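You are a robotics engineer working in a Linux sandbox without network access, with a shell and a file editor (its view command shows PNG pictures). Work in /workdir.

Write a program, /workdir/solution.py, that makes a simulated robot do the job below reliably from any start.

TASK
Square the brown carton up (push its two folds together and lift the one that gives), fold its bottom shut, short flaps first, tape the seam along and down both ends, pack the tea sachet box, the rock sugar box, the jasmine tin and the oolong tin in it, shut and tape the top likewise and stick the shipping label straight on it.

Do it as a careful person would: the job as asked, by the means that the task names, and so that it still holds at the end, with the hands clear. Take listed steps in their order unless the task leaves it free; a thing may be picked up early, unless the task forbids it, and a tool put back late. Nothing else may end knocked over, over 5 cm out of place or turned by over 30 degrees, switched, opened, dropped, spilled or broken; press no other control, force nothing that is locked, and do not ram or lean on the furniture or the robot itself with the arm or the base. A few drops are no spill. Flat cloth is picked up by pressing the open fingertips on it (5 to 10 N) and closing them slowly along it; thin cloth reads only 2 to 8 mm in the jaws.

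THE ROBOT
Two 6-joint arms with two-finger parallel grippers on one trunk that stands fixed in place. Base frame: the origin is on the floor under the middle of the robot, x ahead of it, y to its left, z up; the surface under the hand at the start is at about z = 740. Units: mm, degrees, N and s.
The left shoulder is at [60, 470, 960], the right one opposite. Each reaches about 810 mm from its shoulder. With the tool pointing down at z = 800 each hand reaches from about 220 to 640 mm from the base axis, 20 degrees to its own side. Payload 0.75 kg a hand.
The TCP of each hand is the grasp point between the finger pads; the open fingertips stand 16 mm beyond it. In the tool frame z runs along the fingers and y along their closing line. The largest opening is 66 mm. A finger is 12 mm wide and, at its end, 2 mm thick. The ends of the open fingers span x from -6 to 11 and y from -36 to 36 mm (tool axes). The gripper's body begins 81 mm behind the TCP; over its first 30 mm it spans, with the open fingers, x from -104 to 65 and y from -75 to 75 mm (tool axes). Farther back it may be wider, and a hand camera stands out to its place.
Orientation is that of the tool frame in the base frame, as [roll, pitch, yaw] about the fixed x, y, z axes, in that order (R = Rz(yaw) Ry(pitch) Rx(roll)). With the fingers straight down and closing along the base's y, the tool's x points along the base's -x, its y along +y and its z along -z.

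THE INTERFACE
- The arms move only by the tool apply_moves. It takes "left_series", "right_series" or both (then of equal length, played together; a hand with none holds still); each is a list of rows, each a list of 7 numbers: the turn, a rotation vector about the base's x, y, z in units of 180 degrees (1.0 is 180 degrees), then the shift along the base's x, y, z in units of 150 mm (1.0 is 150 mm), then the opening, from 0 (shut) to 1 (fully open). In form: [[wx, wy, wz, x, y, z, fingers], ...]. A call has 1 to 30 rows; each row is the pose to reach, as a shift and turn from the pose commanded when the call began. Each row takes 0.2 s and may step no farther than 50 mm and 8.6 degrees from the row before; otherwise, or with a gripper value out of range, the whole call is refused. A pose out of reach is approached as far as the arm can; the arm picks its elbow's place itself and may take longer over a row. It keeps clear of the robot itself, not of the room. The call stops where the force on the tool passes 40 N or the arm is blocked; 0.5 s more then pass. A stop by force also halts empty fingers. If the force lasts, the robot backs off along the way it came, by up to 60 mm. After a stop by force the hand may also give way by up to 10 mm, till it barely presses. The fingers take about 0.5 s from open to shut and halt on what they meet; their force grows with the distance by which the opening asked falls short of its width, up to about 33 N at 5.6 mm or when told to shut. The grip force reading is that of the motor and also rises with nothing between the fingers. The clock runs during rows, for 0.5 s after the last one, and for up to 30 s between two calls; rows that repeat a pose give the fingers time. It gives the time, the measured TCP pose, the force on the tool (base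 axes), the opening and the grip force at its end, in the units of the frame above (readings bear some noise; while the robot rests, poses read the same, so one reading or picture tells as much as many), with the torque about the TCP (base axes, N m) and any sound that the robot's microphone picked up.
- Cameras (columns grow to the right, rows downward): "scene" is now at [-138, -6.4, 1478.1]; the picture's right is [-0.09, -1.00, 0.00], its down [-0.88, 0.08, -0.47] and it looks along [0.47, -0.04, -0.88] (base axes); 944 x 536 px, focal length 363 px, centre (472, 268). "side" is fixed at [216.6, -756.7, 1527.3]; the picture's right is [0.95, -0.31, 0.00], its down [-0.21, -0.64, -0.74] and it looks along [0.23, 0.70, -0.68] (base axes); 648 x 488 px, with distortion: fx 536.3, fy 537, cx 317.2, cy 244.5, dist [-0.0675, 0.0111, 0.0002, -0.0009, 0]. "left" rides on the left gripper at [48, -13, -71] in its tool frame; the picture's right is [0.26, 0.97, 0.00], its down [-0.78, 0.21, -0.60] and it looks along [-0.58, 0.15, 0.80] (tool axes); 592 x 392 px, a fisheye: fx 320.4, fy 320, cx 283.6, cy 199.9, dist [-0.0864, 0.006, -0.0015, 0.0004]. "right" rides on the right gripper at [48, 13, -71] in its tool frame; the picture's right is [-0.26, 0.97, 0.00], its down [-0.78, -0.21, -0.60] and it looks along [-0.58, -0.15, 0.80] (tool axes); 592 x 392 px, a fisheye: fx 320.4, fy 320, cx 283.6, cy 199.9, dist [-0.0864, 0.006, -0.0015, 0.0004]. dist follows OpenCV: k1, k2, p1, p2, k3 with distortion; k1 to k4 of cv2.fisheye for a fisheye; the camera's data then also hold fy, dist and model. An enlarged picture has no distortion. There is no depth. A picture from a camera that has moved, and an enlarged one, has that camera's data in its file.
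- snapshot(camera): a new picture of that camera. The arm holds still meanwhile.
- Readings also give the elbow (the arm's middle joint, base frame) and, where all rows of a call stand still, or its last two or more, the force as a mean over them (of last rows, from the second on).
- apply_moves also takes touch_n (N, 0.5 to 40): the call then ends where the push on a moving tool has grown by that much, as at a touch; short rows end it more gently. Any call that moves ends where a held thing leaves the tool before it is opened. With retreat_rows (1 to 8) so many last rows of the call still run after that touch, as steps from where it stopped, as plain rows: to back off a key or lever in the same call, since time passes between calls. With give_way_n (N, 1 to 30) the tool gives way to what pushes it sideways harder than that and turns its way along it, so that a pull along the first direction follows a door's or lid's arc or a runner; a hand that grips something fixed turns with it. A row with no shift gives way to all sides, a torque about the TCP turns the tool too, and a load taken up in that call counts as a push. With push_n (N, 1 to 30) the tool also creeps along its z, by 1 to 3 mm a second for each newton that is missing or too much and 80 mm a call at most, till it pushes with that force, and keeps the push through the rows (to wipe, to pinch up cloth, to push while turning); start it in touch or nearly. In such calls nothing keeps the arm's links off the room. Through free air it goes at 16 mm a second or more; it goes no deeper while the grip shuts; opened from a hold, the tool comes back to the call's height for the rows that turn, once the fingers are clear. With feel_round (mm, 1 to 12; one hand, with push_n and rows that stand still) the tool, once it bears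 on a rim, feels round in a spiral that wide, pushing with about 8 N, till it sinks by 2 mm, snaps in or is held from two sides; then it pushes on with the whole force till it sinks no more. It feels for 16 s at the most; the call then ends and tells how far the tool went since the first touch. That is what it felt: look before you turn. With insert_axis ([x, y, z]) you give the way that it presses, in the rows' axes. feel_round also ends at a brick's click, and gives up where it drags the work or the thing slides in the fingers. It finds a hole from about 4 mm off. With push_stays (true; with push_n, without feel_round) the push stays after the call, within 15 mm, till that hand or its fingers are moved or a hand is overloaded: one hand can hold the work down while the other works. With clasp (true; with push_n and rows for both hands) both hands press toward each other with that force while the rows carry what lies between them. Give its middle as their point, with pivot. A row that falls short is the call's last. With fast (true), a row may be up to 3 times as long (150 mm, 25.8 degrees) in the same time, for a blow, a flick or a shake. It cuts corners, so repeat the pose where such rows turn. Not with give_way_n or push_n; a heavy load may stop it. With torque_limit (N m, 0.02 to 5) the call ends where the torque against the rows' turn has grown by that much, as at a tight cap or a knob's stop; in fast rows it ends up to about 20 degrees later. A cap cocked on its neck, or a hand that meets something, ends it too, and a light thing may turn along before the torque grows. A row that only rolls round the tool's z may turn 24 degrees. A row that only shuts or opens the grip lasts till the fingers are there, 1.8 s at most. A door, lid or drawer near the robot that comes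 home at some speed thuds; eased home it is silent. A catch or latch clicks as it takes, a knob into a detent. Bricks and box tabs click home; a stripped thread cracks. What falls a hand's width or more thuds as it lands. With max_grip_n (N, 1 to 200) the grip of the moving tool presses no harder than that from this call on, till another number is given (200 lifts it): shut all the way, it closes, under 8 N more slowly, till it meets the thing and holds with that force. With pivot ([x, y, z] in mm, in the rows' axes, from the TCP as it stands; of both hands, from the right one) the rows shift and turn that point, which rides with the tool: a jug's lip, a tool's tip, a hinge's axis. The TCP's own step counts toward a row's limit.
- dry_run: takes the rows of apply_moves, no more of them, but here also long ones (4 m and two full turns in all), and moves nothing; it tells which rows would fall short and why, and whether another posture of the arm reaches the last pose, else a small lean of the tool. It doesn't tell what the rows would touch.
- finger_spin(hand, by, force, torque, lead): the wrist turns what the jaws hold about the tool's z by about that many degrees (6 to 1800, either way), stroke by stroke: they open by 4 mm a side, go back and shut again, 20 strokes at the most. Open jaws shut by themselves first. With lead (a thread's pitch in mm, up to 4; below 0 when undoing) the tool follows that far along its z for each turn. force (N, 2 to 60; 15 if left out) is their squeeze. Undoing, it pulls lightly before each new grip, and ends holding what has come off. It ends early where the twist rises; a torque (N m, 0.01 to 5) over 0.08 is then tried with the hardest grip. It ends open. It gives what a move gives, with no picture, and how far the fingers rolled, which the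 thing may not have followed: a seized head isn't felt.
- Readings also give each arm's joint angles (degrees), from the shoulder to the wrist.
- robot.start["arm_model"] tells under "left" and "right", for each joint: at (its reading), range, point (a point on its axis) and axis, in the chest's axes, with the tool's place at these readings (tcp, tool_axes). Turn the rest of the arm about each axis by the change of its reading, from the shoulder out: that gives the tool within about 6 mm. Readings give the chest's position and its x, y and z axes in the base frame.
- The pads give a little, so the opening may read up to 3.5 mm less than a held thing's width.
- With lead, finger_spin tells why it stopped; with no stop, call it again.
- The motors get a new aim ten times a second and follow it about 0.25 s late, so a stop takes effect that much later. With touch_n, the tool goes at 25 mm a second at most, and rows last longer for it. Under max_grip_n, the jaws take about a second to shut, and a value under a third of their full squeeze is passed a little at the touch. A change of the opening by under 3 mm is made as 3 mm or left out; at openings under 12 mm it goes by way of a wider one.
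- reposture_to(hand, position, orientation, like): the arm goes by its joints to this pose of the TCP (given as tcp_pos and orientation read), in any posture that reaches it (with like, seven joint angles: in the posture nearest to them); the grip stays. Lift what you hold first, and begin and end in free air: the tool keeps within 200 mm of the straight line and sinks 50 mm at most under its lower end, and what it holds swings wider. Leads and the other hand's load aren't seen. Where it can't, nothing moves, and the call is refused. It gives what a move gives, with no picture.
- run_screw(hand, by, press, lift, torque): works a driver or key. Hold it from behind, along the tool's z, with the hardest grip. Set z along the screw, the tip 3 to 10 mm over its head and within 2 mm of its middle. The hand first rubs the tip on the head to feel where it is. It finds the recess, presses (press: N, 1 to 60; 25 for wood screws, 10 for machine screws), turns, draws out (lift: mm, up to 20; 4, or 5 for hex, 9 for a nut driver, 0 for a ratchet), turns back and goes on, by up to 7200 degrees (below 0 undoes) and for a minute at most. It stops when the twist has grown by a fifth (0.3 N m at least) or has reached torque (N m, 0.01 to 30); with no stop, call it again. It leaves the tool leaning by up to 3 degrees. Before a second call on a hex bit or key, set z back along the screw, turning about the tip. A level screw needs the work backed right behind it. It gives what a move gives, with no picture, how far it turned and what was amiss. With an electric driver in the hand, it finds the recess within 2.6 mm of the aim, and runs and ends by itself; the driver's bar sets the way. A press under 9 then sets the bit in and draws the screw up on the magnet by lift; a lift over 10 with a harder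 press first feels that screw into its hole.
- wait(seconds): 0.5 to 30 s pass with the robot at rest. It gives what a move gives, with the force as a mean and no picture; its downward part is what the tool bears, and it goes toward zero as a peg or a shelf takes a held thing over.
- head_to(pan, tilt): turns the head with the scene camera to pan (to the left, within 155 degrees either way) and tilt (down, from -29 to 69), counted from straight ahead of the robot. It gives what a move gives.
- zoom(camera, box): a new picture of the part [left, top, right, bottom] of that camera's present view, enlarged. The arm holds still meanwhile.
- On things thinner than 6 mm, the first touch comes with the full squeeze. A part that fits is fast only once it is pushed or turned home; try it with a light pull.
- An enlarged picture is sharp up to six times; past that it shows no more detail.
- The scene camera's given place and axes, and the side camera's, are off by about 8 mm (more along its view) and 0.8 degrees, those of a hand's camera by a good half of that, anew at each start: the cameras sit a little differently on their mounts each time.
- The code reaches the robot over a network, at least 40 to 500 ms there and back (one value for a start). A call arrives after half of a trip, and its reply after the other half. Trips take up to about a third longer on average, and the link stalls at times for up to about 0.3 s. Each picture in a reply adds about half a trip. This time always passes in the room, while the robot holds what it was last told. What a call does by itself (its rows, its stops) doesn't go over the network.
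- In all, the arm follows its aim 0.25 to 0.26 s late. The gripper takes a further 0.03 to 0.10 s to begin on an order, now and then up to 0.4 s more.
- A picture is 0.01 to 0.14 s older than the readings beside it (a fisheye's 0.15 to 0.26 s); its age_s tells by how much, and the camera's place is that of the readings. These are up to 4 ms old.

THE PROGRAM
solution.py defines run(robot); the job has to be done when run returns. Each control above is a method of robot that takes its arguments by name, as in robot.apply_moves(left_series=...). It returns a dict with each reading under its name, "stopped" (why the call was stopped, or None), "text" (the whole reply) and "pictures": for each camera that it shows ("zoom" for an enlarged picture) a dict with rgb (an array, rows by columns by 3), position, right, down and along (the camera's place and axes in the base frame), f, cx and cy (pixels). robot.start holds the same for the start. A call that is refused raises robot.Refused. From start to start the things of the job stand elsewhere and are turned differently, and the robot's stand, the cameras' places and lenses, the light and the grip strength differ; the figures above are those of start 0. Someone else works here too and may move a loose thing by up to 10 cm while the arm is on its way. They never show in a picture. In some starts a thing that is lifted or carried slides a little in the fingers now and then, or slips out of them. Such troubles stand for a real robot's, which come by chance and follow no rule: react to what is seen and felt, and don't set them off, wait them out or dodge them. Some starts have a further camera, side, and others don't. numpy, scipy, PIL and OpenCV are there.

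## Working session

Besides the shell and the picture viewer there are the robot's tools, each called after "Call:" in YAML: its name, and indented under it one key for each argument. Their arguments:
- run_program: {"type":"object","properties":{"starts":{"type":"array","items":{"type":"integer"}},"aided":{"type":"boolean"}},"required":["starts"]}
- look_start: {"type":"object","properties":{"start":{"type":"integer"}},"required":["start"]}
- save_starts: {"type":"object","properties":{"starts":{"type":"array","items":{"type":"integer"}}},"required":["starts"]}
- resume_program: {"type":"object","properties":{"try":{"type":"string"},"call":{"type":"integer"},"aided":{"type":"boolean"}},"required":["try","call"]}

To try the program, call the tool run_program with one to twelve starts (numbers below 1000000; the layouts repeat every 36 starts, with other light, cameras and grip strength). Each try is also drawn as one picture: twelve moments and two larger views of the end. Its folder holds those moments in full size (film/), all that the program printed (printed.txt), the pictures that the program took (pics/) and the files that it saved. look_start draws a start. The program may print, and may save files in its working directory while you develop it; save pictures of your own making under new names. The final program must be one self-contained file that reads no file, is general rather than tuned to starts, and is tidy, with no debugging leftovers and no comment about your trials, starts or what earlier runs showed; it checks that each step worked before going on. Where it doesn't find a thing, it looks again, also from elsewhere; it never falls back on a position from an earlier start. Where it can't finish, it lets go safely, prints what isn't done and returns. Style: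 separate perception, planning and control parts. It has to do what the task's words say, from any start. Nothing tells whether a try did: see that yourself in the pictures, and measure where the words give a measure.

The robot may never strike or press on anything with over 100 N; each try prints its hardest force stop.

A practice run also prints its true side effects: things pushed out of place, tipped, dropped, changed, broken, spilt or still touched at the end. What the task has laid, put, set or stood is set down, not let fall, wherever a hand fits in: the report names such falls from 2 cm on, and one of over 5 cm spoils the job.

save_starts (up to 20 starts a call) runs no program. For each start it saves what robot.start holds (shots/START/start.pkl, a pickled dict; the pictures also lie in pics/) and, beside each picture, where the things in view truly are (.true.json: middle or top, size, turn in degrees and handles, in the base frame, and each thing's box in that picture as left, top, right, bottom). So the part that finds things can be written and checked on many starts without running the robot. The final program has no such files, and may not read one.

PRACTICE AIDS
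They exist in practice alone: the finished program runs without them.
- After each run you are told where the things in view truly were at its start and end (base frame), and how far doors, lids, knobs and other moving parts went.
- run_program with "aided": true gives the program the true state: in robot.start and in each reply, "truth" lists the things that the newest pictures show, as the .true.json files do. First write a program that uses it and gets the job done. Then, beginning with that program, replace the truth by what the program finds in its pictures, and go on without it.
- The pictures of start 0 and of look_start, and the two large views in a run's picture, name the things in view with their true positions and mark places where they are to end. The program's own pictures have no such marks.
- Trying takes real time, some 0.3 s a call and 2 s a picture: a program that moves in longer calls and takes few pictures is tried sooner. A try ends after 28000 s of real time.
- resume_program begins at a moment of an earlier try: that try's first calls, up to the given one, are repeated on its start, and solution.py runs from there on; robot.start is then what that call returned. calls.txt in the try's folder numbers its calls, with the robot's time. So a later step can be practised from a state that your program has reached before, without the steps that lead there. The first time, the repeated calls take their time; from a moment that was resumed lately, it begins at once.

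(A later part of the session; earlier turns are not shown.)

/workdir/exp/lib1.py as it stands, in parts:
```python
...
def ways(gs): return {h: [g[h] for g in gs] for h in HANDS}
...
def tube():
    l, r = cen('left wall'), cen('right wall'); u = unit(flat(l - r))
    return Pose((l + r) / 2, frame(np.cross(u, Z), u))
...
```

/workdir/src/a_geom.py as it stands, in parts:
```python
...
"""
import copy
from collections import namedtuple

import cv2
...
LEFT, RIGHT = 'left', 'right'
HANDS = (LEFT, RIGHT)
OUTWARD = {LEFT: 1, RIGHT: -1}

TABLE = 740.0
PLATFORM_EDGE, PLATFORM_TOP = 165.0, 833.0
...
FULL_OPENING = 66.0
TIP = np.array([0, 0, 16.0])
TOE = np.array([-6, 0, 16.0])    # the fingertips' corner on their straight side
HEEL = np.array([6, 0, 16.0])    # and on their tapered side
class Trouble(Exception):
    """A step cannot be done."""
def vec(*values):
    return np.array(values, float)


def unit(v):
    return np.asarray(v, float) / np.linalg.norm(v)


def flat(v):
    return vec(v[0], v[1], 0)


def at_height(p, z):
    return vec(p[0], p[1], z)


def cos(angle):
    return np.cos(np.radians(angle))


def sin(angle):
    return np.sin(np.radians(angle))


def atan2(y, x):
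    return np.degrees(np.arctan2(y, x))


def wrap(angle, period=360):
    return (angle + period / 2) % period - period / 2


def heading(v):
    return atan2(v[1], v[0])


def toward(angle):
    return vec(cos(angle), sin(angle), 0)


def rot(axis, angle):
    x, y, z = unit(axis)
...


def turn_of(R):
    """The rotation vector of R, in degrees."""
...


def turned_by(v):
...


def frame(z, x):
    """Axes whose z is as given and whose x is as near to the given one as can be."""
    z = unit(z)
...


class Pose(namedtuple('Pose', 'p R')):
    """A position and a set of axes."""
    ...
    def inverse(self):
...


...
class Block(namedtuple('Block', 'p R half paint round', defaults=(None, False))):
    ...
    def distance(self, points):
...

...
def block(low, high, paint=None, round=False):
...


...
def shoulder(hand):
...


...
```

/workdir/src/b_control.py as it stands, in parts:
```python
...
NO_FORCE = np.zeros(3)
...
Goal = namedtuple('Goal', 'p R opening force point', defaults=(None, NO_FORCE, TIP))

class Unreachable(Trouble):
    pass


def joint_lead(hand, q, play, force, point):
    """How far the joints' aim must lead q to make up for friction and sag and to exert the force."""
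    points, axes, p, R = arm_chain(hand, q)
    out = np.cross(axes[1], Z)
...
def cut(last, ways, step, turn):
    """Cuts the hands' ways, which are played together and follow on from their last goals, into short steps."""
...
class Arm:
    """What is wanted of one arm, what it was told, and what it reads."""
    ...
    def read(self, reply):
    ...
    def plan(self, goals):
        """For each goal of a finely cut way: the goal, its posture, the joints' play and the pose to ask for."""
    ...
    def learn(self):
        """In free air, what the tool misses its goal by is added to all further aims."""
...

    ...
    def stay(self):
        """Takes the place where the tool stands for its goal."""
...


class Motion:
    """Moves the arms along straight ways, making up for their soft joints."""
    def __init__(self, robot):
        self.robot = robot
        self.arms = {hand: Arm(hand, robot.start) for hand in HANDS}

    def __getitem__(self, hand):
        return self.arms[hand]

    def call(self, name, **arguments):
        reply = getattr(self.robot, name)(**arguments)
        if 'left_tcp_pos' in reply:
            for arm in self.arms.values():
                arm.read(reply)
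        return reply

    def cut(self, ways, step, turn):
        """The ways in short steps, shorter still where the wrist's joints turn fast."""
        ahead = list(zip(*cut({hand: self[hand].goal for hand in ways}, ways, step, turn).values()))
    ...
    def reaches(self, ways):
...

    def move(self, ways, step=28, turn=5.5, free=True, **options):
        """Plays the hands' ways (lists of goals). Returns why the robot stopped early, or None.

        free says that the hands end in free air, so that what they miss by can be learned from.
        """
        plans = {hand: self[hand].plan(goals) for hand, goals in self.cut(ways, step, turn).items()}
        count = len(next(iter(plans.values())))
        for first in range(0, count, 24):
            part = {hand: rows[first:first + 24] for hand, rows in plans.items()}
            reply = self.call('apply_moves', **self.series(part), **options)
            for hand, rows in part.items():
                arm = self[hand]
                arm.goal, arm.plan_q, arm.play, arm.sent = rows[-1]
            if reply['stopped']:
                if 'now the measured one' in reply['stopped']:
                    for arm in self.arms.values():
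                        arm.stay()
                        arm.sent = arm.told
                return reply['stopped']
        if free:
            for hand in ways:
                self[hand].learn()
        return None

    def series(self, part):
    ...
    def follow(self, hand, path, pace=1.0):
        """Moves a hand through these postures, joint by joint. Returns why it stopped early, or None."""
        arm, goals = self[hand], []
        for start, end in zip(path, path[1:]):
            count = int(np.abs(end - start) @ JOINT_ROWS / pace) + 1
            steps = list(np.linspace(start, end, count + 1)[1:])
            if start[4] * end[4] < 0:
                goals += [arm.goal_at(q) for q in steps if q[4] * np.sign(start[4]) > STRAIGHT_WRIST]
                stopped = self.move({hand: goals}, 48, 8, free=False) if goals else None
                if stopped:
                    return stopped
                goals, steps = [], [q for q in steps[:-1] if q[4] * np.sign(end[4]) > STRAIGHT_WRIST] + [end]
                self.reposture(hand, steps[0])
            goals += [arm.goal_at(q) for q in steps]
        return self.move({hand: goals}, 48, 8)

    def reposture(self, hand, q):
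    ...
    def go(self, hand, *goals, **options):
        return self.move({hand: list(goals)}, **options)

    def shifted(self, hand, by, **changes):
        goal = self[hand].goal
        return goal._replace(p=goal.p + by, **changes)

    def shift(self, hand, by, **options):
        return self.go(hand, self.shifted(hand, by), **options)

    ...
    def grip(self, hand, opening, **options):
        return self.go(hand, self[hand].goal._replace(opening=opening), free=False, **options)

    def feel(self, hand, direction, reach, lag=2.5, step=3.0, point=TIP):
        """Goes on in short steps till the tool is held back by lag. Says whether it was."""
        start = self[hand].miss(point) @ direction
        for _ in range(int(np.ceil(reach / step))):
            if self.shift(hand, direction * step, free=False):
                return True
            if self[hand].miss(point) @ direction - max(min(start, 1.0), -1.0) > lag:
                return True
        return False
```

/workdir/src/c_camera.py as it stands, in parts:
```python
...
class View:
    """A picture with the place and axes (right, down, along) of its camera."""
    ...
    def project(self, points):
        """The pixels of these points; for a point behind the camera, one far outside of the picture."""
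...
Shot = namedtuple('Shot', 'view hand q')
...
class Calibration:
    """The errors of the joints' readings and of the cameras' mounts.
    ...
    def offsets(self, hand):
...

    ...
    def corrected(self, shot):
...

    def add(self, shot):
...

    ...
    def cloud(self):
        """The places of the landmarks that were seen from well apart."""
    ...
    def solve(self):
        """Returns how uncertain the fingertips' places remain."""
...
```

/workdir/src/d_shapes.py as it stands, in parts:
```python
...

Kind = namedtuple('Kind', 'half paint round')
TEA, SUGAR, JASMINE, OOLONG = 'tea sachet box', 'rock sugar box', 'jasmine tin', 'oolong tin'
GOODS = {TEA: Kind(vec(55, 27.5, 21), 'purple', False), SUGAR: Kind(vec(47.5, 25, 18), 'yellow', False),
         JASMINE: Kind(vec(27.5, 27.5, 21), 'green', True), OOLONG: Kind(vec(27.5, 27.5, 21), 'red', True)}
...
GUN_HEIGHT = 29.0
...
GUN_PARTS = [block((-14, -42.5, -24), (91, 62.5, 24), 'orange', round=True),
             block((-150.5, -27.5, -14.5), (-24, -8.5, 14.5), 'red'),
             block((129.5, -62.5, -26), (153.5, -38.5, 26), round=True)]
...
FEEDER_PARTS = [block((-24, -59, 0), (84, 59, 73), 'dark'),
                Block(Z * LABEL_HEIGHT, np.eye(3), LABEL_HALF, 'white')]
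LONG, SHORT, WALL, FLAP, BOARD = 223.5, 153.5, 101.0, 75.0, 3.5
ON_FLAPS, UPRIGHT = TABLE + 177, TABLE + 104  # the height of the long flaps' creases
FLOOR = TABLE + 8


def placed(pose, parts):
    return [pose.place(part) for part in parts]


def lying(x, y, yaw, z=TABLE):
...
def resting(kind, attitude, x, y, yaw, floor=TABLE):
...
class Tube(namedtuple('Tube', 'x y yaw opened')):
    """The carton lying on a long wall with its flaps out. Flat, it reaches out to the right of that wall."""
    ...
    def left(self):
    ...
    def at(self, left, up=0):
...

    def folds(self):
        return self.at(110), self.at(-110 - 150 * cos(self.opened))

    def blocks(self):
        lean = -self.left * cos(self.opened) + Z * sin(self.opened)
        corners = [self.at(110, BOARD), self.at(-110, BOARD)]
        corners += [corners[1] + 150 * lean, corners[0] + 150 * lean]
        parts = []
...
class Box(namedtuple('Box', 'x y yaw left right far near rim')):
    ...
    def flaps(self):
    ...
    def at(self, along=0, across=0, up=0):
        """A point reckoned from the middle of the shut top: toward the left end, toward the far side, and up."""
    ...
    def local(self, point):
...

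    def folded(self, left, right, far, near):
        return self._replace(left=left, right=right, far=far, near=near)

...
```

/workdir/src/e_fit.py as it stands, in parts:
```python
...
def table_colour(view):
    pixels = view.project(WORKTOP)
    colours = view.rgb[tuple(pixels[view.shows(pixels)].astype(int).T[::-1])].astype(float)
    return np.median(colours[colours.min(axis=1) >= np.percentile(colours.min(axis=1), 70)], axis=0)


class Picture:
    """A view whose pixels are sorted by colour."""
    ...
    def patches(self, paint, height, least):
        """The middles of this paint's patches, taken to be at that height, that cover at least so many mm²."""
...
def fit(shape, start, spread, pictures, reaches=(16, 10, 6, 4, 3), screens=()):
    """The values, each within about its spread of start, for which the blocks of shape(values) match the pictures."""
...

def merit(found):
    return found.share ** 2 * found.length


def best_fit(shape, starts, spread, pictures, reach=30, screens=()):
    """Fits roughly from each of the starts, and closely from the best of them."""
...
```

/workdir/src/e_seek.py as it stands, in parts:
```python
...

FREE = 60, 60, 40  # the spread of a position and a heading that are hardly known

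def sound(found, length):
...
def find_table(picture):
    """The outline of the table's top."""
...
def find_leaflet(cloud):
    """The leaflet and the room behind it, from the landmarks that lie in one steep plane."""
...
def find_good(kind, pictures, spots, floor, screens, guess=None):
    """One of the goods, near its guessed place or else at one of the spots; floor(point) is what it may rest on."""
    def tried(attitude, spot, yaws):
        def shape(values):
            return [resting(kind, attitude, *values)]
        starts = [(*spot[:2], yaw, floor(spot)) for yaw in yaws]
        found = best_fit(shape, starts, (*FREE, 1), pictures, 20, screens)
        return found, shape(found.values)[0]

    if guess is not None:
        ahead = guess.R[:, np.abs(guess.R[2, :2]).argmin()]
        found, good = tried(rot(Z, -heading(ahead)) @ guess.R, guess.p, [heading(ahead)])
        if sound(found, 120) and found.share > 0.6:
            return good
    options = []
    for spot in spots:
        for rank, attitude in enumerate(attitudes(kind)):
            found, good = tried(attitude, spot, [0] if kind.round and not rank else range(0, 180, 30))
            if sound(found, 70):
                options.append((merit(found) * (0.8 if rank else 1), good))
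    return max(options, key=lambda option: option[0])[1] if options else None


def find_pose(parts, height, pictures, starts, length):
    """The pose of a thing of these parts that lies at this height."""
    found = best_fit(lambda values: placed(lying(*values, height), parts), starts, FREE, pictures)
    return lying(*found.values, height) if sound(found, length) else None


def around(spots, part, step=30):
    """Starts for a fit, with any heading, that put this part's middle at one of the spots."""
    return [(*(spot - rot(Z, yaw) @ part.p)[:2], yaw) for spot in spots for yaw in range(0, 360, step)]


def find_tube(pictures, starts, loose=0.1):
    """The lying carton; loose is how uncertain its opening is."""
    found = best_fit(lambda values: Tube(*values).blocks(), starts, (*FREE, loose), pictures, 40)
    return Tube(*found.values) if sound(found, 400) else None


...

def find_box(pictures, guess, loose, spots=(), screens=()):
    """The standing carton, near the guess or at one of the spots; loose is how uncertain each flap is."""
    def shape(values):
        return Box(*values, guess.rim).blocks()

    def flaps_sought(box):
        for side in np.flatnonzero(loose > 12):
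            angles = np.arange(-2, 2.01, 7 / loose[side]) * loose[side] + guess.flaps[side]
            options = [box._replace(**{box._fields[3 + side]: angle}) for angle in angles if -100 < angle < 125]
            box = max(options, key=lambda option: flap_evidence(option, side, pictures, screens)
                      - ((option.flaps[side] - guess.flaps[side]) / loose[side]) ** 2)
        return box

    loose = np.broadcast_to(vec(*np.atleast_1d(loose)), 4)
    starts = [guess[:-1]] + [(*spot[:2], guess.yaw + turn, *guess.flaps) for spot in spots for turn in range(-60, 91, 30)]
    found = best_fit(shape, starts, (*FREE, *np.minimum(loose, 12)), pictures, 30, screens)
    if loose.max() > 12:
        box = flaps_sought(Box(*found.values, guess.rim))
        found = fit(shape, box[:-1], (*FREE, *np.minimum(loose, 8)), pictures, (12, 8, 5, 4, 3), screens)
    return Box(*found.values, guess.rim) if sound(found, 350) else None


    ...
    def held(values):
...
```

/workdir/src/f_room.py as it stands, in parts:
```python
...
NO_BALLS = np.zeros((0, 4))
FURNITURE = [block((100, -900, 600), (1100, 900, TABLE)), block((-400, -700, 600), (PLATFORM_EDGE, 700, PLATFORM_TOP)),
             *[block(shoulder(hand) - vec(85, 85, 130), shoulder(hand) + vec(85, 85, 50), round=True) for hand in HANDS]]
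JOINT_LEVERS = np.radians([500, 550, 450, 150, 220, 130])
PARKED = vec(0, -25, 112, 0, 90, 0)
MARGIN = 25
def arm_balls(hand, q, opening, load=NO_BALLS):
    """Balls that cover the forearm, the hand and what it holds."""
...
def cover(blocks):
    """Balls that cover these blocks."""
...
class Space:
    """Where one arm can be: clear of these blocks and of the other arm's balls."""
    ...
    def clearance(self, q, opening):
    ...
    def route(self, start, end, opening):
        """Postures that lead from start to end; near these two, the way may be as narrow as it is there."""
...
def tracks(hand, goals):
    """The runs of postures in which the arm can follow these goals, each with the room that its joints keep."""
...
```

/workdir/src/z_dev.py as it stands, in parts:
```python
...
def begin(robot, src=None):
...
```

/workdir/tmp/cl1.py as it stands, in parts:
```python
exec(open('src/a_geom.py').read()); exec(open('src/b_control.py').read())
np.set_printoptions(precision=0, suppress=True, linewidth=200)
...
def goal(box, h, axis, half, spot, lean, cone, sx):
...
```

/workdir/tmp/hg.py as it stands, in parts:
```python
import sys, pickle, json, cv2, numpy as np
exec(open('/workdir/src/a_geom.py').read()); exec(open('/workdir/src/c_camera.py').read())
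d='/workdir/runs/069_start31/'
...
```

```bash
cd /workdir
python3 - <<'E'
s=open('src/b_control.py').read()
s=s.replace('''class Unreachable(Trouble):
    pass
''','''class Unreachable(Trouble):
    """An arm has no posture or no free way for a goal."""


class Stopped(Trouble):
    """The robot ended a move early."""
''')
s=s.replace('''        self.arms = {hand: Arm(hand, robot.start) for hand in HANDS}

''','''        self.arms = {hand: Arm(hand, robot.start) for hand in HANDS}
        self.sounds = []

''')
s=s.replace('''        reply = getattr(self.robot, name)(**arguments)
''','''        try:
            reply = getattr(self.robot, name)(**arguments)
        except self.robot.Refused as refusal:
            raise Unreachable(f'the robot refused a call: {refusal}') from refusal
        for line in reply['text'].splitlines():
            if line.startswith('heard:'):
                self.sounds += line[len('heard:'):].replace(',', ' ').split()
''')
s=s.replace('''"""Plays the hands' ways (lists of goals). Returns why the robot stopped early, or None.

        free says that the hands end in free air, so that what they miss by can be learned from.
        """''','''"""Plays the hands' lists of goals; free says that they end in free air, where a miss can be learned from."""''')
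s=s.replace('''                return reply['stopped']
        if free:
            for hand in ways:
                self[hand].learn()
        return None
''','''                raise Stopped(reply['stopped'])
        if free:
            for hand in ways:
                self[hand].learn()
''')
s=s.replace('''joint by joint. Returns why it stopped early, or None."""''','''joint by joint."""''')
s=s.replace('''                stopped = self.move({hand: goals}, 48, 8, free=False) if goals else None
                if stopped:
                    return stopped
''','''                if goals:
                    self.move({hand: goals}, 48, 8, free=False)
''')
s=s.replace("        return self.move({hand: goals}, 48, 8)\n","        self.move({hand: goals}, 48, 8)\n")
s=s.replace("        return self.move({hand: list(goals)}, **options)\n",'''        self.move({hand: list(goals)}, **options)

    def together(self, *pairs, **options):
        """Moves both hands through pairs of goals."""
        self.move({hand: [pair[hand] for pair in pairs] for hand in HANDS}, **options)
''')
s=s.replace("        return self.go(hand, self.shifted(hand, by), **options)","        self.go(hand, self.shifted(hand, by), **options)")
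s=s.replace('''        return self.go(hand, self[hand].goal._replace(opening=opening), free=False, **options)
''','''        self.go(hand, *[self[hand].goal._replace(opening=opening)] * 2, free=False, **options)
''')
s=s.replace('''            if self.shift(hand, direction * step, free=False):
                return True
''','''            self.shift(hand, direction * step, free=False)
''')
open('src/b_control.py','w').write(s)

s=open('src/d_shapes.py').read()
s=s.replace('''Kind = namedtuple(''','''CARTON, GUN, FEEDER, LEAFLET, LABEL = 'carton', 'tape gun', 'label feeder', 'leaflet', 'label'
Kind = namedtuple(''')
s=s.replace('''    def folds(self):
        return self.at(110), self.at(-110 - 150 * cos(self.opened))
''','''    def folds(self):
        return {LEFT: self.at(110), RIGHT: self.at(-110 - 150 * cos(self.opened), 150 * sin(self.opened))}

    def pose(self):
        """Its middle, with x to the left, y up and z from the bottom flaps to the top ones."""
        return Pose(self.at(-75 * cos(self.opened), BOARD + 75 * sin(self.opened)), frame(toward(self.yaw), self.left))
''')
s=s.replace('''    def folded(self,''','''    def on_long_flap(self, hand, angle, reach, off=0, along=0):
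        """A point off the outer face of the long flap on a hand's side (the far one is the left hand's)."""
        out = SHORT / 2 - reach * sin(angle) + off * cos(angle)
        return self.at(along, OUTWARD[hand] * out, reach * cos(angle) + off * sin(angle) - 2)

    def long_flap(self, hand):
        return self.far if hand == LEFT else self.near

    def folded(self,''')
open('src/d_shapes.py','w').write(s)

s=open('src/f_room.py').read()
s=s.replace('''FURNITURE = [block((100, -900, 600), (1100, 900, TABLE)), block((-400, -700, 600), (PLATFORM_EDGE, 700, PLATFORM_TOP)),
             *[block(shoulder(hand) - vec(85, 85, 130), shoulder(hand) + vec(85, 85, 50), round=True) for hand in HANDS]]
''','')
open('src/f_room.py','w').write(s)
s=open('src/d_shapes.py').read()
s=s.replace('''FLOOR = TABLE + 8
''','''FLOOR = TABLE + 8

TABLE_TOP = block((100, -900, 600), (1100, 900, TABLE))
STAND = [block((-400, -700, TABLE + 25), (PLATFORM_EDGE, 700, PLATFORM_TOP)),
         *[block(shoulder(hand) - vec(85, 85, 130), shoulder(hand) + vec(85, 85, 50), round=True) for hand in HANDS]]
''')
open('src/d_shapes.py','w').write(s)
s=open('src/e_seek.py').read()
s=s.replace("(0.8 if rank else 1)","(0.65 if rank else 1)")
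s=s.replace('''def find_pose(parts, height, pictures, starts, length):
    """The pose of a thing of these parts that lies at this height."""
    found = best_fit(lambda values: placed(lying(*values, height), parts), starts, FREE, pictures)
    return lying(*found.values, height) if sound(found, length) else None
''','''def from_guess(shape, guess, starts, spread, pictures, screens, reach=30):
    """The fit from the guess if that is a good one, else the best one from the starts."""
    fits = [fit(shape, guess, spread, pictures, (20, 12, 8, 5, 4, 3), screens)] if guess is not None else []
    if starts and not (fits and fits[0].share > 0.7):
        fits.append(best_fit(shape, starts, spread, pictures, reach, screens))
    return max(fits, key=merit, default=None)


def find_pose(parts, height, pictures, guess, spots, screens):
    """The pose of a thing of these parts that lies at this height; its first part may be at one of the spots."""
    found = from_guess(lambda values: placed(lying(*values, height), parts),
                       guess and (*guess.p[:2], heading(guess.R[:, 0])), around(spots, parts[0].p), FREE, pictures, screens)
    return lying(*found.values, height) if sound(found, 250) else None
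''')
s=s.replace('''def around(spots, part, step=30):
    """Starts for a fit, with any heading, that put this part's middle at one of the spots."""
    return [(*(spot - rot(Z, yaw) @ part.p)[:2], yaw) for spot in spots for yaw in range(0, 360, step)]
''','''def around(spots, point):
    """Starts for a fit, with any heading, that put a thing's point at one of the spots."""
    return [(*(spot - rot(Z, yaw) @ point)[:2], yaw) for spot in spots for yaw in range(0, 360, 30)]
''')
s=s.replace('''def find_tube(pictures, starts, loose=0.1):
    """The lying carton; loose is how uncertain its opening is."""
    found = best_fit(lambda values: Tube(*values).blocks(), starts, (*FREE, loose), pictures, 40)
    return Tube(*found.values) if sound(found, 400) else None
''','''def find_tube(pictures, guess, spots, screens, loose):
    """The lying carton; loose is how uncertain its opening is."""
    if guess is None:
        starts = [(*start, FLAT) for start in around(spots, vec(0, -75, 0))]
    else:
        openings = [guess.opened] if loose < 12 else [FLAT, 20, 45, 65, 85]
        starts = [(*place, guess.yaw, opened) for opened in openings
                  for place in [guess[:2]] + [(spot + guess.left * 75 * cos(opened))[:2] for spot in spots]]
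    found = from_guess(lambda values: Tube(*values).blocks(), guess, starts, (*FREE, loose), pictures, screens, 40)
    return Tube(*found.values[:3], max(found.values[3], FLAT)) if sound(found, 400) else None
''')
s=s.replace("def find_box(pictures, guess, loose, spots=(), screens=()):","def find_box(pictures, guess, spots, screens, loose):")
s=s.replace('''    starts = [guess[:-1]] + [(*spot[:2], guess.yaw + turn, *guess.flaps) for spot in spots for turn in range(-60, 91, 30)]
    found = best_fit(shape, starts, (*FREE, *np.minimum(loose, 12)), pictures, 30, screens)
''','''    starts = [(*spot[:2], guess.yaw + turn, *guess.flaps) for spot in spots for turn in range(-60, 61, 30)]
    found = from_guess(shape, guess[:-1], starts, (*FREE, *np.minimum(loose, 12)), pictures, screens)
''')
s=s.replace("FREE = 60, 60, 40 ","FLAT = 1.0  # how far the flat carton is opened\nFREE = 60, 60, 40 ")
s+='''

class Sight:
    """Takes pictures and corrects them by the calibration."""

    def __init__(self, motion):
        self.motion = motion
        self.calibration = Calibration()
        self.whites = {}
        self.overview = None

    def shot(self, hand=None):
        camera = hand or 'scene'
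        self.motion.call('wait', seconds=0.5)
        view = View(self.motion.call('snapshot', camera=camera)['pictures'][camera])
        if hand is None:
            self.overview = Shot(view, None, None)
            return self.overview
        return Shot(view, hand, self.motion[hand].q - self.motion[hand].offsets)

    def enlarged(self, point, half):
        """The head camera's picture of what lies within half of the point."""
        view = self.calibration.corrected(self.overview)
        middle, radius = view.project(point), view.focal * half / np.linalg.norm(point - view.position)
        box = np.r_[np.clip(middle - radius, 0, view.size - 20), np.clip(middle + radius, 20, view.size)]
        reply = self.motion.call('zoom', camera='scene', box=box.astype(int).tolist())
        return Shot(View(reply['pictures']['zoom']), None, None)

    def balance(self):
        """Takes each camera's white from how the table looked to it."""
        for hand in (None, *HANDS):
            colours = [table_colour(self.calibration.corrected(shot)) for shot in self.calibration.shots if shot.hand == hand]
            self.whites[hand] = np.median([colour for colour in colours if colour is not None], axis=0)

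    def picture(self, shot):
        return Picture(self.calibration.corrected(shot), self.whites[shot.hand])

    def pictures(self, point, half, hands=()):
        return [self.picture(shot) for shot in (*map(self.shot, hands), self.enlarged(point, half))]


class World(dict):
    """Where the things that lie about were last seen, by their names."""

    table = None

    def parts(self, name):
        if name == CARTON:
            return self[name].blocks()
        return placed(self[name], {GUN: GUN_PARTS, FEEDER: FEEDER_PARTS}[name]) if name in (GUN, FEEDER) else [self[name]]

    def blocks(self, *without):
        return STAND + [part for name in self if name not in without for part in self.parts(name)]

    def corners(self, name):
        return np.vstack([part.corners() for part in self.parts(name)])

    def inland(self, point):
        """How far a point lies from the table's edges."""
        return cv2.pointPolygonTest(self.table, (float(point[0]), float(point[1])), True)

    def in_box(self, point):
        box = self.get(CARTON)
        return isinstance(box, Box) and (np.abs(box.local(point)[:2]) < vec(LONG, SHORT) / 2).all()

    def floor(self, point):
        """The height of what a thing at this point would rest on."""
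        carton = self.get(CARTON)
        if isinstance(carton, Tube) and (np.abs(carton.pose().inverse().at(*point)) < vec(185, np.inf, 125)).all():
            return TABLE + 2 * BOARD
        return FLOOR if self.in_box(point) else TABLE

    def spots(self, name, pictures, paint, height, least):
        """Up to three places on the table that show this paint and aren't taken by the gun."""
        taken = self.parts(GUN) if GUN in self and name != GUN else []
        found = []
        for spot in (spot for picture in pictures for spot in picture.patches(paint, TABLE + height, least)):
            if (spot[0] > 100 and self.inland(vec(max(spot[0], 300), spot[1])) > -20
                    and all(part.distance(spot) > 25 for part in taken)
                    and all(np.linalg.norm(spot - other) > 30 for other in found)):
                found.append(spot)
        return found[:3]

    def seek(self, name, pictures, loose):
        """The thing as the pictures show it, or None; loose is how uncertain the carton's folds are."""
        guess, screens = self.get(name), self.blocks(name)
        if name in GOODS:
            spots = self.spots(name, pictures, GOODS[name].paint, 25, 400)
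            return find_good(GOODS[name], pictures, spots, self.floor, screens, guess)
        if name == GUN:
            spots = self.spots(name, pictures, 'orange', 40, 2500)
            return find_pose(GUN_PARTS, TABLE + GUN_HEIGHT, pictures, guess, spots, screens)
        if name == FEEDER:
            return find_pose(FEEDER_PARTS, TABLE, pictures, guess, self.spots(name, pictures, 'dark', 50, 3000), screens)
        height = self.corners(name)[:, 2].mean() - TABLE if guess else BOARD
        spots = self.spots(name, pictures[-1:], 'card', height, 12000)[:1]
        return (find_box if isinstance(guess, Box) else find_tube)(pictures, guess, spots, screens, loose)
'''
open('src/e_seek.py','w').write(s)
s=open('src/e_fit.py').read()
s=s.replace('''.astype(float)
    return np.median(colours[''','''.astype(float)
    if len(colours) < 100:
        return None
    return np.median(colours[''')
open('src/e_fit.py','w').write(s)

s=open('src/f_room.py').read()
s+='''

# Goals that one hand is to follow, the balls of its load, and the side to which its wrist must bend (0 for either).
Way = namedtuple('Way', 'hand goals load bend', defaults=(NO_BALLS, 0))


def each_hand(*pairs):
    return [Way(hand, [pair[hand] for pair in pairs]) for hand in HANDS]


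def rate(way, blocks):
    """How well the arm can follow the way, from 0 (not at all) to 1, and the posture in which to begin."""
    space, best = Space(way.hand, blocks, load=way.load), (0, None)
    for run, room in tracks(way.hand, way.goals):
        if run[0][0][4] * way.bend >= 0 and room > 0:
            gap = min(space.clearance(q, goal.opening) for q, goal in run[::-2])
            score = min(room / 8, (gap + 4) / 16, 1)
            if score > best[0]:
                best = score, run[0][0]
    return best


def choose(options, ways_for, blocks, enough=0.99):
    """The first of the options whose ways are good enough, else the best one."""
    best, chosen = 0, None
    for option in options:
        worst = 1
        for way in ways_for(option):
            worst = min(worst, rate(way, blocks)[0])
            if worst <= best:
                break
        if worst > best:
            best, chosen = worst, option
        if best >= enough:
            break
    if not best:
        raise Unreachable('there is no room for the arms')
    return chosen
'''
open('src/f_room.py','w').write(s)
E
cat > src/g_ways.py <<'E'


# ======================================================================================
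# Planning: the hands' goals for each handling
# ======================================================================================

def reaching(point, R, opening, force=NO_FORCE, part=TIP):
    """The goal that brings a part of the tool to the point."""
    return Goal(point - R @ part, R, opening, force, part)


def leaning(out, lean):
    """The axes of a hand that points down, with its camera toward out, and that leans that way."""
    return frame(-Z * cos(lean) - out * sin(lean), out)


def raised(goal, by):
    return goal._replace(p=goal.p + Z * by)


def backed(goal, by):
    return goal._replace(p=goal.p - goal.R[:, 2] * by)


def holding(thing, held, opening=0):
    """The goal at which a thing that is held like this, in the tool's axes, has the given pose."""
    R = thing.R @ held.R.T
    return Goal(thing.p - R @ held.p, R, opening)


def in_tool(goal, thing):
    return Pose(goal.p, goal.R).inverse().place(thing)


def for_both(goal_of):
    """Turns a function that gives one hand's goal into one that gives the pair of goals."""
    return lambda *values, **named: {hand: goal_of(hand, *values, **named) for hand in HANDS}


def shifts(start, end, count=8):
    """The carton at the stations of a straight move to the end's place and heading."""
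    return [start._replace(x=start.x + (end.x - start.x) * share, y=start.y + (end.y - start.y) * share,
                           yaw=start.yaw + wrap(end.yaw - start.yaw) * share) for share in np.linspace(0, 1, count + 1)]


def stands_at(carton, place, within):
    return max(np.hypot(carton.x - place.x, carton.y - place.y), 3 * abs(wrap(carton.yaw - place.yaw))) < within


def places(carton, xs, ys, yaws):
    """The carton at all these places and headings, the nearest to the first ones first."""
    found = sorted(itertools.product(xs, ys, yaws), key=lambda v: np.linalg.norm((vec(*v) - (xs[0], ys[0], yaws[0])) * (1, 1, 3)))
    return [carton._replace(x=x, y=y, yaw=yaw) for x, y, yaw in found]


# ---- The goods

def height_of(good):
    return np.ptp(good.corners()[:, 2])


def grasps(good, leans):
    """How one of the goods lies in the tool when it is taken from above, for each lean."""
    if good.round and abs(good.R[2, 2]) > 0.9:
        lines = [toward(angle) for angle in (0, 90, 45, 135, 22, 112, 67, 157)]
    else:
        lines = [axis for axis, half in zip(good.R.T, good.half) if abs(axis[2]) < 0.1 and half < 30]
    tip = good.p + Z * (height_of(good) / 2 - 20)
    return [in_tool(reaching(tip, leaning(np.cross(line, Z) * sign, lean), 0), good)
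            for lean in leans for line in lines for sign in (1, -1)]


def width_in(held):
    return 2 * held.half[0] if held.round and abs(held.R[1, 2]) < 0.5 else 2 * np.abs(held.R[1]) @ held.half


def picking(hand, good, held):
    grasp = holding(good, held, FULL_OPENING)
    return Way(hand, [raised(grasp, 62), grasp])


def carrying(hand, good, held, target):
    start, end = holding(good, held, FULL_OPENING), holding(target, held, FULL_OPENING)
    return Way(hand, [raised(start, 62), start, raised(start, 62), raised(end, 62), end])


def is_stowed(good):
    """Whether one of the goods is out of the way of the work on the carton, and handy for the left hand."""
    x, y = good.corners().T[:2]
    return (height_of(good) < 60 and y.min() > 190 and not ((x < 410) & (y < 345)).any()
            and 200 < np.linalg.norm(flat(good.p - shoulder(LEFT))) < 560 and x.min() > 225)


def free_spots(world, name, xs, ys):
    """One of the goods at these places, lying flat, as far as they are free; the nearest first."""
    good, others = world[name], world.blocks(name, CARTON)
    attitude = good.R if height_of(good) < 60 else rot(np.cross(good.R[:, np.abs(good.R[2, 1:]).argmin() + 1], X * 0 + Z), 0) @ good.R
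    for x, y in sorted(itertools.product(xs, ys), key=lambda v: np.linalg.norm(v - good.p[:2])):
        for turn in (0, 30, -30, 60, -60, 90, -90):
            target = resting(GOODS[name], attitude, x, y, turn, world.floor(vec(x, y, TABLE)))
            corners = target.corners()
            if (min(part.distance(corners).min() for part in others) > 30
                    and min(target.distance(part.corners()).min() for part in others) > 30
                    and len({world.floor(corner) for corner in corners}) == 1
                    and min(map(world.inland, corners)) > 22):
                yield target
E
echo
```

```text
(no output)
```

```bash
cd /workdir && python3 - <<'E'
s=open('src/g_ways.py').read()
s=s[:s.index('def free_spots')]
s+='''def settings(world, name, xs, ys):
    """One of the goods lying flat at these places, the nearest first."""
    good = world[name]
    attitude = good.R if height_of(good) < 60 else np.eye(3)
    for x, y in sorted(itertools.product(xs, ys), key=lambda spot: np.linalg.norm(spot - good.p[:2])):
        for turn in sorted(range(-150, 181, 30), key=abs):
            yield resting(GOODS[name], attitude, x, y, turn, world.floor(vec(x, y, TABLE)))


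def has_room(world, name, target):
    corners = target.corners()
    return (len({world.floor(corner) for corner in corners}) == 1 and min(map(world.inland, corners[::2])) > 22
            and all(min(part.distance(corners).min(), target.distance(part.corners()).min()) > 30
                    for part in world.blocks(name, CARTON)))


def removals(world, name):
    """The hands, grasps and places with which one of the goods can be stowed, or else handed over to the left."""
    good, blocks = world[name], world.blocks(name, CARTON)
    helds = grasps(good, (6, -6, 16, -16, 26, -26, 36, -36) if height_of(good) < 60 else (45, -45))
    slots = filter(is_stowed, settings(world, name, range(260, 620, 20), range(220, 620, 20)))
    handy = settings(world, name, range(300, 440, 25), range(-20, 90, 25))
    for hand, targets in ((LEFT, slots), (RIGHT, handy)):
        usable = list(itertools.islice((held for held in helds if rate(picking(hand, good, held), blocks)[0] > 0.5), 6))
        if usable:
            for target in itertools.islice((target for target in targets if has_room(world, name, target)), 150):
                yield from ((hand, held, target) for held in usable if holding(target, held).R[2, 2] < -0.6)


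# Where each of the goods is set in (along, across), the side of the hand's camera, the hand's lean,
# and how far along it is then shoved, as the hand only fits into the middle of the carton.
Berth = namedtuple('Berth', 'along across side lean shoved')
BERTHS = {TEA: Berth(-26, 0, -1, 6, -48), SUGAR: Berth(26, 0, -1, 6, 53),
          JASMINE: Berth(-5, -31, -1, -6, 0), OOLONG: Berth(5, 31, 1, -6, 0)}


def setting_in(box, held, berth):
    R = leaning(box.across * berth.side, berth.lean)
    good = Pose(np.zeros(3), R).place(held)
    goal = Goal(at_height(box.at(berth.along, berth.across), FLOOR + height_of(good) / 2 + 2) - good.p, R, 0)
    return [goal._replace(p=box.at(28, 25, 120)), raised(goal, 115), raised(goal, 50), goal]


def shoving(box, end):
    """Closed fingers go down behind one of the goods, lean as they push it toward an end, and come out."""
    way = np.sign(end)
    stations = (-20, 60, 0), (-20, 22, 0), (0, 20, 15), (abs(end), 20, 22), (abs(end) - 12, 24, 16), (0, 62, 0), (0, 112, 0)
    return [reaching(at_height(box.at(along * way), FLOOR + up),
                     frame(box.along * way * tan(lean) + box.across * tan(8) - Z, -box.across), 6)
            for along, up, lean in stations]


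# ---- The lying carton

@for_both
def dragging(hand, tube, spread, up=0, force=0):
    """Open fingertips on the flat carton, on a line through its middle that is turned by spread."""
    out = toward(tube.yaw + 90 + spread) * OUTWARD[hand]
    return reaching(tube.at(-75, 2 * BOARD + up) + out * 100, leaning(out, 20), 56, -Z * force, HEEL)


def rim_of(tube):
    """Small balls round the flat carton."""
    sides = [(x, z) for x in np.linspace(-185, 185, 9) for z in np.linspace(-125, 125, 7) if abs(x) > 180 or abs(z) > 120]
    return vec(*[(*tube.pose().at(x, 0, z), 4) for x, z in sides])


def carried(goal, balls):
    """Balls in the axes of the tool at this goal."""
    return np.column_stack([(balls[:, :3] - goal.p) @ goal.R, balls[:, 3]])


def at_fold(hand, tube, point, force=NO_FORCE, lean=18, part=TOE):
    return reaching(point, leaning(tube.left * OUTWARD[hand], lean), 6.6, force, part)


@for_both
def beside_folds(hand, tube, gap, up):
    return at_fold(hand, tube, tube.folds()[hand] + tube.left * OUTWARD[hand] * gap + Z * up)


@for_both
def pinching_ends(hand, pose, opening, back=0, up=0):
    """The fingers round a bottom short flap of the carton that has this pose."""
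    R = pose.R @ frame(Z * cos(44) - Y * sin(44), -Y)
    return Goal(pose.at(110 * OUTWARD[hand], 20, -103 - back) + Z * up, R, opening)


def standing_up(tube, box):
    """The carton's poses from lying to standing on its top flaps."""
    start, end = tube.pose(), Pose(vec(box.x, box.y, TABLE + 125), frame(-Z, box.along))
    turn = turn_of(end.R @ start.R.T)
    return [start, *[Pose(at_height(start.p + (end.p - start.p) * f, TABLE + 12 + 78 * cos(90 * f) + 125 * sin(90 * f)),
                          turned_by(turn * f) @ start.R) for f in np.linspace(0, 1, 11)], end]


# ---- The standing carton

def pinching_flap(hand, box, way, opening, up=0):
    """The fingers round an upright long flap."""
    return Goal(box.on_long_flap(hand, box.long_flap(hand), 52) + Z * up, frame(-Z, box.along * way), opening)


def steadying(box, opening, back=0):
    """The right hand round the corner of the splayed near flap."""
    crease, point = box.on_long_flap(RIGHT, 0, 0, along=-85), box.on_long_flap(RIGHT, box.near, 54, along=-85)
    return backed(Goal(point, frame(unit(crease - point) * cos(35) + box.along * sin(35), box.along), opening), back)


@for_both
def at_short_flap(hand, box, inward, up):
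    """Closed fingertips inward of a short flap's crease and above it."""
    out = box.along * OUTWARD[hand]
    z = box.across * tan(25) - out * tan(8) - Z
    return reaching(box.at(0, 28, up - 6) + out * (111 - inward), frame(z, np.cross(box.along, z)), 6)


def at_long_flap(hand, box, angle, off=4, force=0, lean=38, skew=0, reach=58, along=0):
    """Closed fingertips off a long flap that is folded in by angle."""
    inward = rot(Z, skew) @ box.across * -OUTWARD[hand]
    return reaching(box.on_long_flap(hand, angle, reach, off, along), frame(inward * sin(lean) - Z * cos(lean), box.along),
                    6, -Z * force)


at_long_flaps = for_both(at_long_flap)
LEAVING_FLAP = (70, 4), (45, 8), (20, 20), (20, 60)  # angle and distance of a finger that lets a long flap spring back
RAIL = vec(17, 0, -73)


def railing(box, up, force=0, back=0):
    """The rail of the right hand lies along the seam, where it holds both short flaps down."""
    R = frame(box.across * sin(57) - Z * cos(57), -Z)
    return backed(reaching(box.at(0, -19, up - 2), R, 6, -Z * force, RAIL), back)


@for_both
def splaying(hand, box, out, up):
    side = box.across * OUTWARD[hand]
    return reaching(box.at(15 * OUTWARD[hand], 0, up - 2) + side * out, frame(-Z, -side), FULL_OPENING, part=TOE)


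def astride(box, up, opening=FULL_OPENING, force=0):
    """The left hand with a finger on each long flap."""
    return reaching(box.at(75, 0, up), leaning(box.along, 15), opening, -Z * force)


@for_both
def clasping(hand, box, gap=0, force=0, up=0):
    """Hands that point down and hold the shut carton between its ends."""
    out = box.along * OUTWARD[hand]
    return reaching(box.at(0, 0, up - 25) + out * (113.5 + gap), leaning(out, 3), 60, -out * force, TOE)


@for_both
def flipping(hand, box, angle, gap=0, force=0, up=0):
    """Level hands, rolled by angle, that hold the carton between its ends."""
    out = box.along * OUTWARD[hand]
    return reaching(at_height(box.at(), TABLE + 90 + up) + out * (113.5 + gap), frame(-out, rot(box.along, angle) @ Z),
                    60, -out * force)


def turning_over(start, end, force):
    return [flipping(box, angle, 0, force, 15 + 75 * min(1, 2 * cos(angle)))
            for box, angle in zip(shifts(start, end, 18), np.linspace(90, -90, 19))]


# ---- The tape gun

GUN_GRASP = Pose(vec(-54, -17.8, -4), frame(-Z, X))  # the tool in the gun's axes


def at_handle(gun, lean, opening):
    return Goal(gun.at(*GUN_GRASP.p), rot(gun.R[:, 0], lean) @ gun.R @ GUN_GRASP.R, opening)


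def raising(gun, held, lean, spin, drag):
    """Goals that raise the gun from lying to hanging, while its nose bears it and is dragged back."""
    ahead = gun.R[:, 0]
    start, bearing = rot(ahead, lean) @ gun.R, rot(Z, spin) @ ahead
    turn = turn_of(frame(np.cross(bearing, Z), bearing * cos(80) - Z * sin(80)) @ start.T)
    goals = []
    for share in np.linspace(0, 1, 11):
        R = turned_by(turn * share) @ start
        tilt = np.degrees(np.arccos(R[2, 2]))
        nose = gun.at(*GUN_NOSE) - ahead * drag * share + Z * (12 * sin(tilt) + 2 * max(0, tilt - 66))
        goals.append(holding(Pose(nose - R @ GUN_NOSE, R), held))
    return goals + [raised(goals[-1], 60)]


def gun_balls(held):
    return cover(placed(held, GUN_PARTS))


def rolling(box, held, along, up, angle, push=0, press=0):
    """The gun's roller in the seam's plane; angle is that of its handle over the way that it runs."""
    R = frame(-box.across, -box.along * cos(angle) - Z * sin(angle)) @ held.R.T
    return reaching(box.at(along, 0, up), R, 0, box.along * push - Z * press, held.at(*GUN_ROLLER))


# The stations of the tape's run, as rolling takes them.
AT_END = 125.5
BEFORE_END = (-170, 80, 110), (-150, -55, 140), (-135, -60, 140)
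UP_END = (-127, -60, 140), *[(-AT_END, up, 140, 4) for up in (-60, -50, -40, -20, -3)]
OVER_EDGE = (-125, 10, 130), (-120, 19, 110), (-106, 18, 90)
FIRST_HALF = (-106, 12, 90, 0, 7), *[(along, 12, 90, 0, 8) for along in (-90, -65, -40)]
SECOND_HALF = *[(along, 12, 70, 0, 8) for along in (-15, 15, 50, 80)], (100, 12, 65, 0, 8)
OFF_EDGE = (116, 14, 50), (128, 10, 35), (129, 0, 18)
CUTS = [(AT_END, -55, angle, -5) for angle in (50, 56, 62)]
AFTER_END = (150, -45, 50), (170, 60, 65)


def down_end(box):
    """On a low carton, the handle has to rise as the roller goes down, to clear the robot's stand."""
    return [(AT_END, up, np.interp(box.rim + up, (790, 825, 865), (33, 20, 10)), -6) for up in (-3, -20, -40, -55)]


def taping(box, held):
    stations = *BEFORE_END, *UP_END[-1:], *OVER_EDGE, *SECOND_HALF, *OFF_EDGE, *down_end(box), CUTS[1], *AFTER_END
    return Way(RIGHT, [rolling(box, held, *station) for station in stations], gun_balls(held), -1)


# ---- The label

LABEL_ACROSS = -36  # the label's place beside the seam
LAYING = (-21, 75), (-21, 56), (-27, 42), (-33, 28), (-38, 14), (-40, 6)  # the fingertips, along and up


def at_label(point, ahead, roll, opening):
    return reaching(point, frame(ahead * cos(28) - Z * sin(28), np.cross(Z, ahead) * roll), opening)


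def at_feeder(feeder, roll, inward, up, opening):
    """The fingertips inward of the label's free end and above it."""
    return at_label(feeder.at(inward - LABEL_HALF[0], 0, LABEL_HEIGHT + up), feeder.R[:, 0], roll, opening)


def laying(box, roll, along, up, opening=0):
    return at_label(box.at(along, LABEL_ACROSS, up), box.along, roll, opening)


def dabbing(box, along, across, up, force=0):
    return reaching(box.at(along, LABEL_ACROSS + across, up), frame(-box.along * sin(20) - Z * cos(20), box.across),
                    14, -Z * force)
'''
open('src/g_ways.py','w').write(s)
s=open('src/a_geom.py').read()
s=s.replace("import copy\n","import copy\nimport itertools\n").replace('''def atan2(y, x):''','''def tan(angle):
    return np.tan(np.radians(angle))


def atan2(y, x):''').replace("OUTWARD = {LEFT: 1, RIGHT: -1}\n","OUTWARD = {LEFT: 1, RIGHT: -1}\nOTHER = {LEFT: RIGHT, RIGHT: LEFT}\n")
open('src/a_geom.py','w').write(s)
E
cat > src/h_crew.py <<'E'


# ======================================================================================
# The job: finding things and getting to them
# ======================================================================================

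SURVEY = vec((10, -25, 130, 0, 35, -15), (65, -20, 130, -15, 30, -5), (30, -5, 115, -30, 30, -100),
             (60, 5, 80, -55, 75, -110), (70, 10, 125, -80, 50, 120), (55, 22, 105, -90, 45, 125),
             (45, 0, 105, 30, 25, 125), (20, -15, 120, 85, 35, 125))
TABLE_PARTS = (vec(450, 300, 760), 230), (vec(480, -430, 760), 230), (vec(370, -40, 760), 220)
UNSEEN = {'table things': block((150, -700, 700), (800, 700, 830)), LEAFLET: block((520, -400, 700), (900, 400, 1010))}


class Crew:
    """The arms and the cameras, with what is known of the things on the table."""

    def __init__(self, robot):
        self.motion = Motion(robot)
        self.sight = Sight(self.motion)
        self.world = World(UNSEEN)
        self.loads = {}  # for each hand that is at work, the balls of what it carries

    def free_hands(self):
        return [hand for hand in HANDS if hand not in self.loads]

    def space(self, hand):
        other = self.motion[OTHER[hand]]
        return Space(hand, [TABLE_TOP, *self.world.blocks()],
                     arm_balls(other.hand, other.q, other.opening, self.loads.get(other.hand, NO_BALLS)),
                     self.loads.get(hand, NO_BALLS))

    def travel(self, hand, q):
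        arm = self.motion[hand]
        if np.abs(arm.plan_q - q).max() > 0.5:
            self.motion.follow(hand, self.space(hand).route(arm.plan_q, q, arm.goal.opening), 0.6 if hand in self.loads else 1)

    def park(self, *hands):
        for hand in hands or self.free_hands():
            self.travel(hand, PARKED)

    def begin(self, ways, *without):
        """Brings each hand to the start of its first way, in a posture from which it can follow that."""
        firsts = {way.hand: way for way in ways[::-1]}
        for hand, way in sorted(firsts.items()):
            q = rate(way, self.world.blocks(*without))[1]
            if q is None:
                raise Unreachable(f'there is no room for the {hand} arm')
            self.travel(hand, q)
            self.motion.go(hand, way.goals[0])
        return list(firsts)

    def calibrate(self):
        """Looks at the table from many sides, and learns from that how the joints and cameras truly sit."""
        calibration = self.sight.calibration
        self.motion.call('head_to', pan=0, tilt=52)
        self.park()
        calibration.add(self.sight.shot())
        for part in ((vec(680, 0, 850), 200), *TABLE_PARTS):
            calibration.add(self.sight.enlarged(*part))
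        for postures in (SURVEY, SURVEY + vec(-6, -5, 4, 10, 6, 20)):
            for hand in HANDS:
                for q in postures:
                    self.travel(hand, q)
                    calibration.add(self.sight.shot(hand))
                self.park(hand)
            if calibration.solve() < 2:
                break
        else:
            raise Trouble('the cameras could not be calibrated')
        for hand in HANDS:
            self.motion[hand].calibrate(calibration.offsets(hand))
        self.sight.balance()

    def survey(self):
        self.calibrate()
        self.world.table = find_table(self.sight.picture(self.sight.overview))
        self.world[LEAFLET] = find_leaflet(self.sight.calibration.cloud()) or UNSEEN[LEAFLET]
        unseen = self.world.pop('table things')
        missed = self.take_stock(GUN, FEEDER, CARTON, *GOODS)
        self.world['table things'] = unseen
        for name in missed:
            self.locate(name)
        del self.world['table things']

    def wide_pictures(self):
        return [self.sight.picture(self.sight.enlarged(*part)) for part in TABLE_PARTS]

    def take_stock(self, *names):
        """Looks where these things are now. Returns the names of those that weren't seen."""
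        self.park()
        pictures = self.wide_pictures()
        return [name for name in names if not self.note(name, pictures)]

    def note(self, name, pictures, loose=0.1):
        found = self.world.seek(name, pictures, loose)
        if found is not None:
            self.world[name] = found
        return found is not None

    def close_pictures(self, name, hands=()):
        corners = self.world.corners(name)
        return self.sight.pictures(corners.mean(axis=0), np.ptp(corners, axis=0).max() / 2 + 60, hands)

    def looks_for(self, name, hands):
        """Pictures of where a thing was, then of the whole table, then from the hands at other places."""
        if name in self.world:
            yield self.close_pictures(name, hands)
        self.park()
        wide = self.wide_pictures()
        yield wide
        for hand in self.free_hands():
            for q in SURVEY[::2]:
                if self.space(hand).clearance(q, FULL_OPENING) > MARGIN:
                    self.travel(hand, q)
                    yield [self.sight.picture(self.sight.shot(hand)), *wide]
            self.park(hand)

    def locate(self, name, hands=(), loose=0.1):
        if not any(self.note(name, pictures, loose) for pictures in self.looks_for(name, hands)):
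            raise Trouble(f'the {name} is not to be found')
        return self.world[name]

    def inspect(self, *guesses, loose=5):
        """Takes the free hands away and looks at the carton, which may be in the state of any of the guesses."""
        self.world[CARTON] = guesses[0] if guesses else self.world[CARTON]
        self.park()
        if len(guesses) > 1:
            pictures = self.close_pictures(CARTON)
            found = [World(self.world, table=self.world.table, **{CARTON: guess}).seek(CARTON, pictures, loose) for guess in guesses]
            self.world[CARTON] = max(filter(None, found), default=guesses[0],
                                     key=lambda carton: merit(agreement(carton.blocks(), pictures)))
        return self.locate(CARTON, loose=loose)

    def approach(self, name, options, ways_for, *without):
        """Brings the hands to the start of the best option's ways, and makes sure that the thing is still there."""
        for _ in range(3):
            option = choose(options(), ways_for, self.world.blocks(name, *without))
            hands = self.begin(ways_for(option), name, *without)
            before = self.world.corners(name)
            self.locate(name, hands)
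            if np.abs(self.world.corners(name) - before).max() < 20 and all(
                    np.linalg.norm(self.motion[way.hand].goal.p - way.goals[0].p) < 40 for way in ways_for(option)[:len(hands)]):
                return option
        raise Trouble(f'the {name} does not stay in its place')

    def back_off(self, hand):
        """Opens a hand a little and takes it away from what it touches, by the freest of a few short ways."""
        arm = self.motion[hand]
        arm.stay()
        self.motion.grip(hand, min(arm.opening + 14, FULL_OPENING), max_grip_n=200)
        space = self.space(hand)
        ends = [arm.goal._replace(p=arm.goal.p + unit(way) * reach)
                for reach in (90, 45) for way in (-arm.R[:, 2], Z - arm.R[:, 2], Z)]
        ends = [(goal, arm.plan(self.motion.cut({hand: [goal]}, 28, 5)[hand])[-1][1])
                for goal in ends if self.motion.reaches({hand: [goal]})]
        if ends:
            self.motion.go(hand, max(ends, key=lambda end: min(space.clearance(end[1], arm.opening), MARGIN))[0], step=12)
E
python3 - <<'E'
s=open('/workdir/src/e_seek.py').read()
s=s.replace('''    table = None

''','''    def __init__(self, things, table=None):
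        super().__init__(things)
        self.table = table

''')
open('/workdir/src/e_seek.py','w').write(s)
s=open('/workdir/src/h_crew.py').read()
s=s.replace("World(self.world, table=self.world.table, **{CARTON: guess}).seek(CARTON, pictures, loose) for guess in guesses]","World({**self.world, CARTON: guess}, self.world.table).seek(CARTON, pictures, loose)\n                     for guess in guesses]")
open('/workdir/src/h_crew.py','w').write(s)
s=open('/workdir/src/e_fit.py').read()
s=s.replace('''def merit(found):''','''def agreement(blocks, pictures):
    """How well these blocks match the pictures just as they are."""
    return fit(lambda _: blocks, [0], [1], pictures, (4,))


def merit(found):''')
open('/workdir/src/e_fit.py','w').write(s)
E
```

```text
(no output)
```

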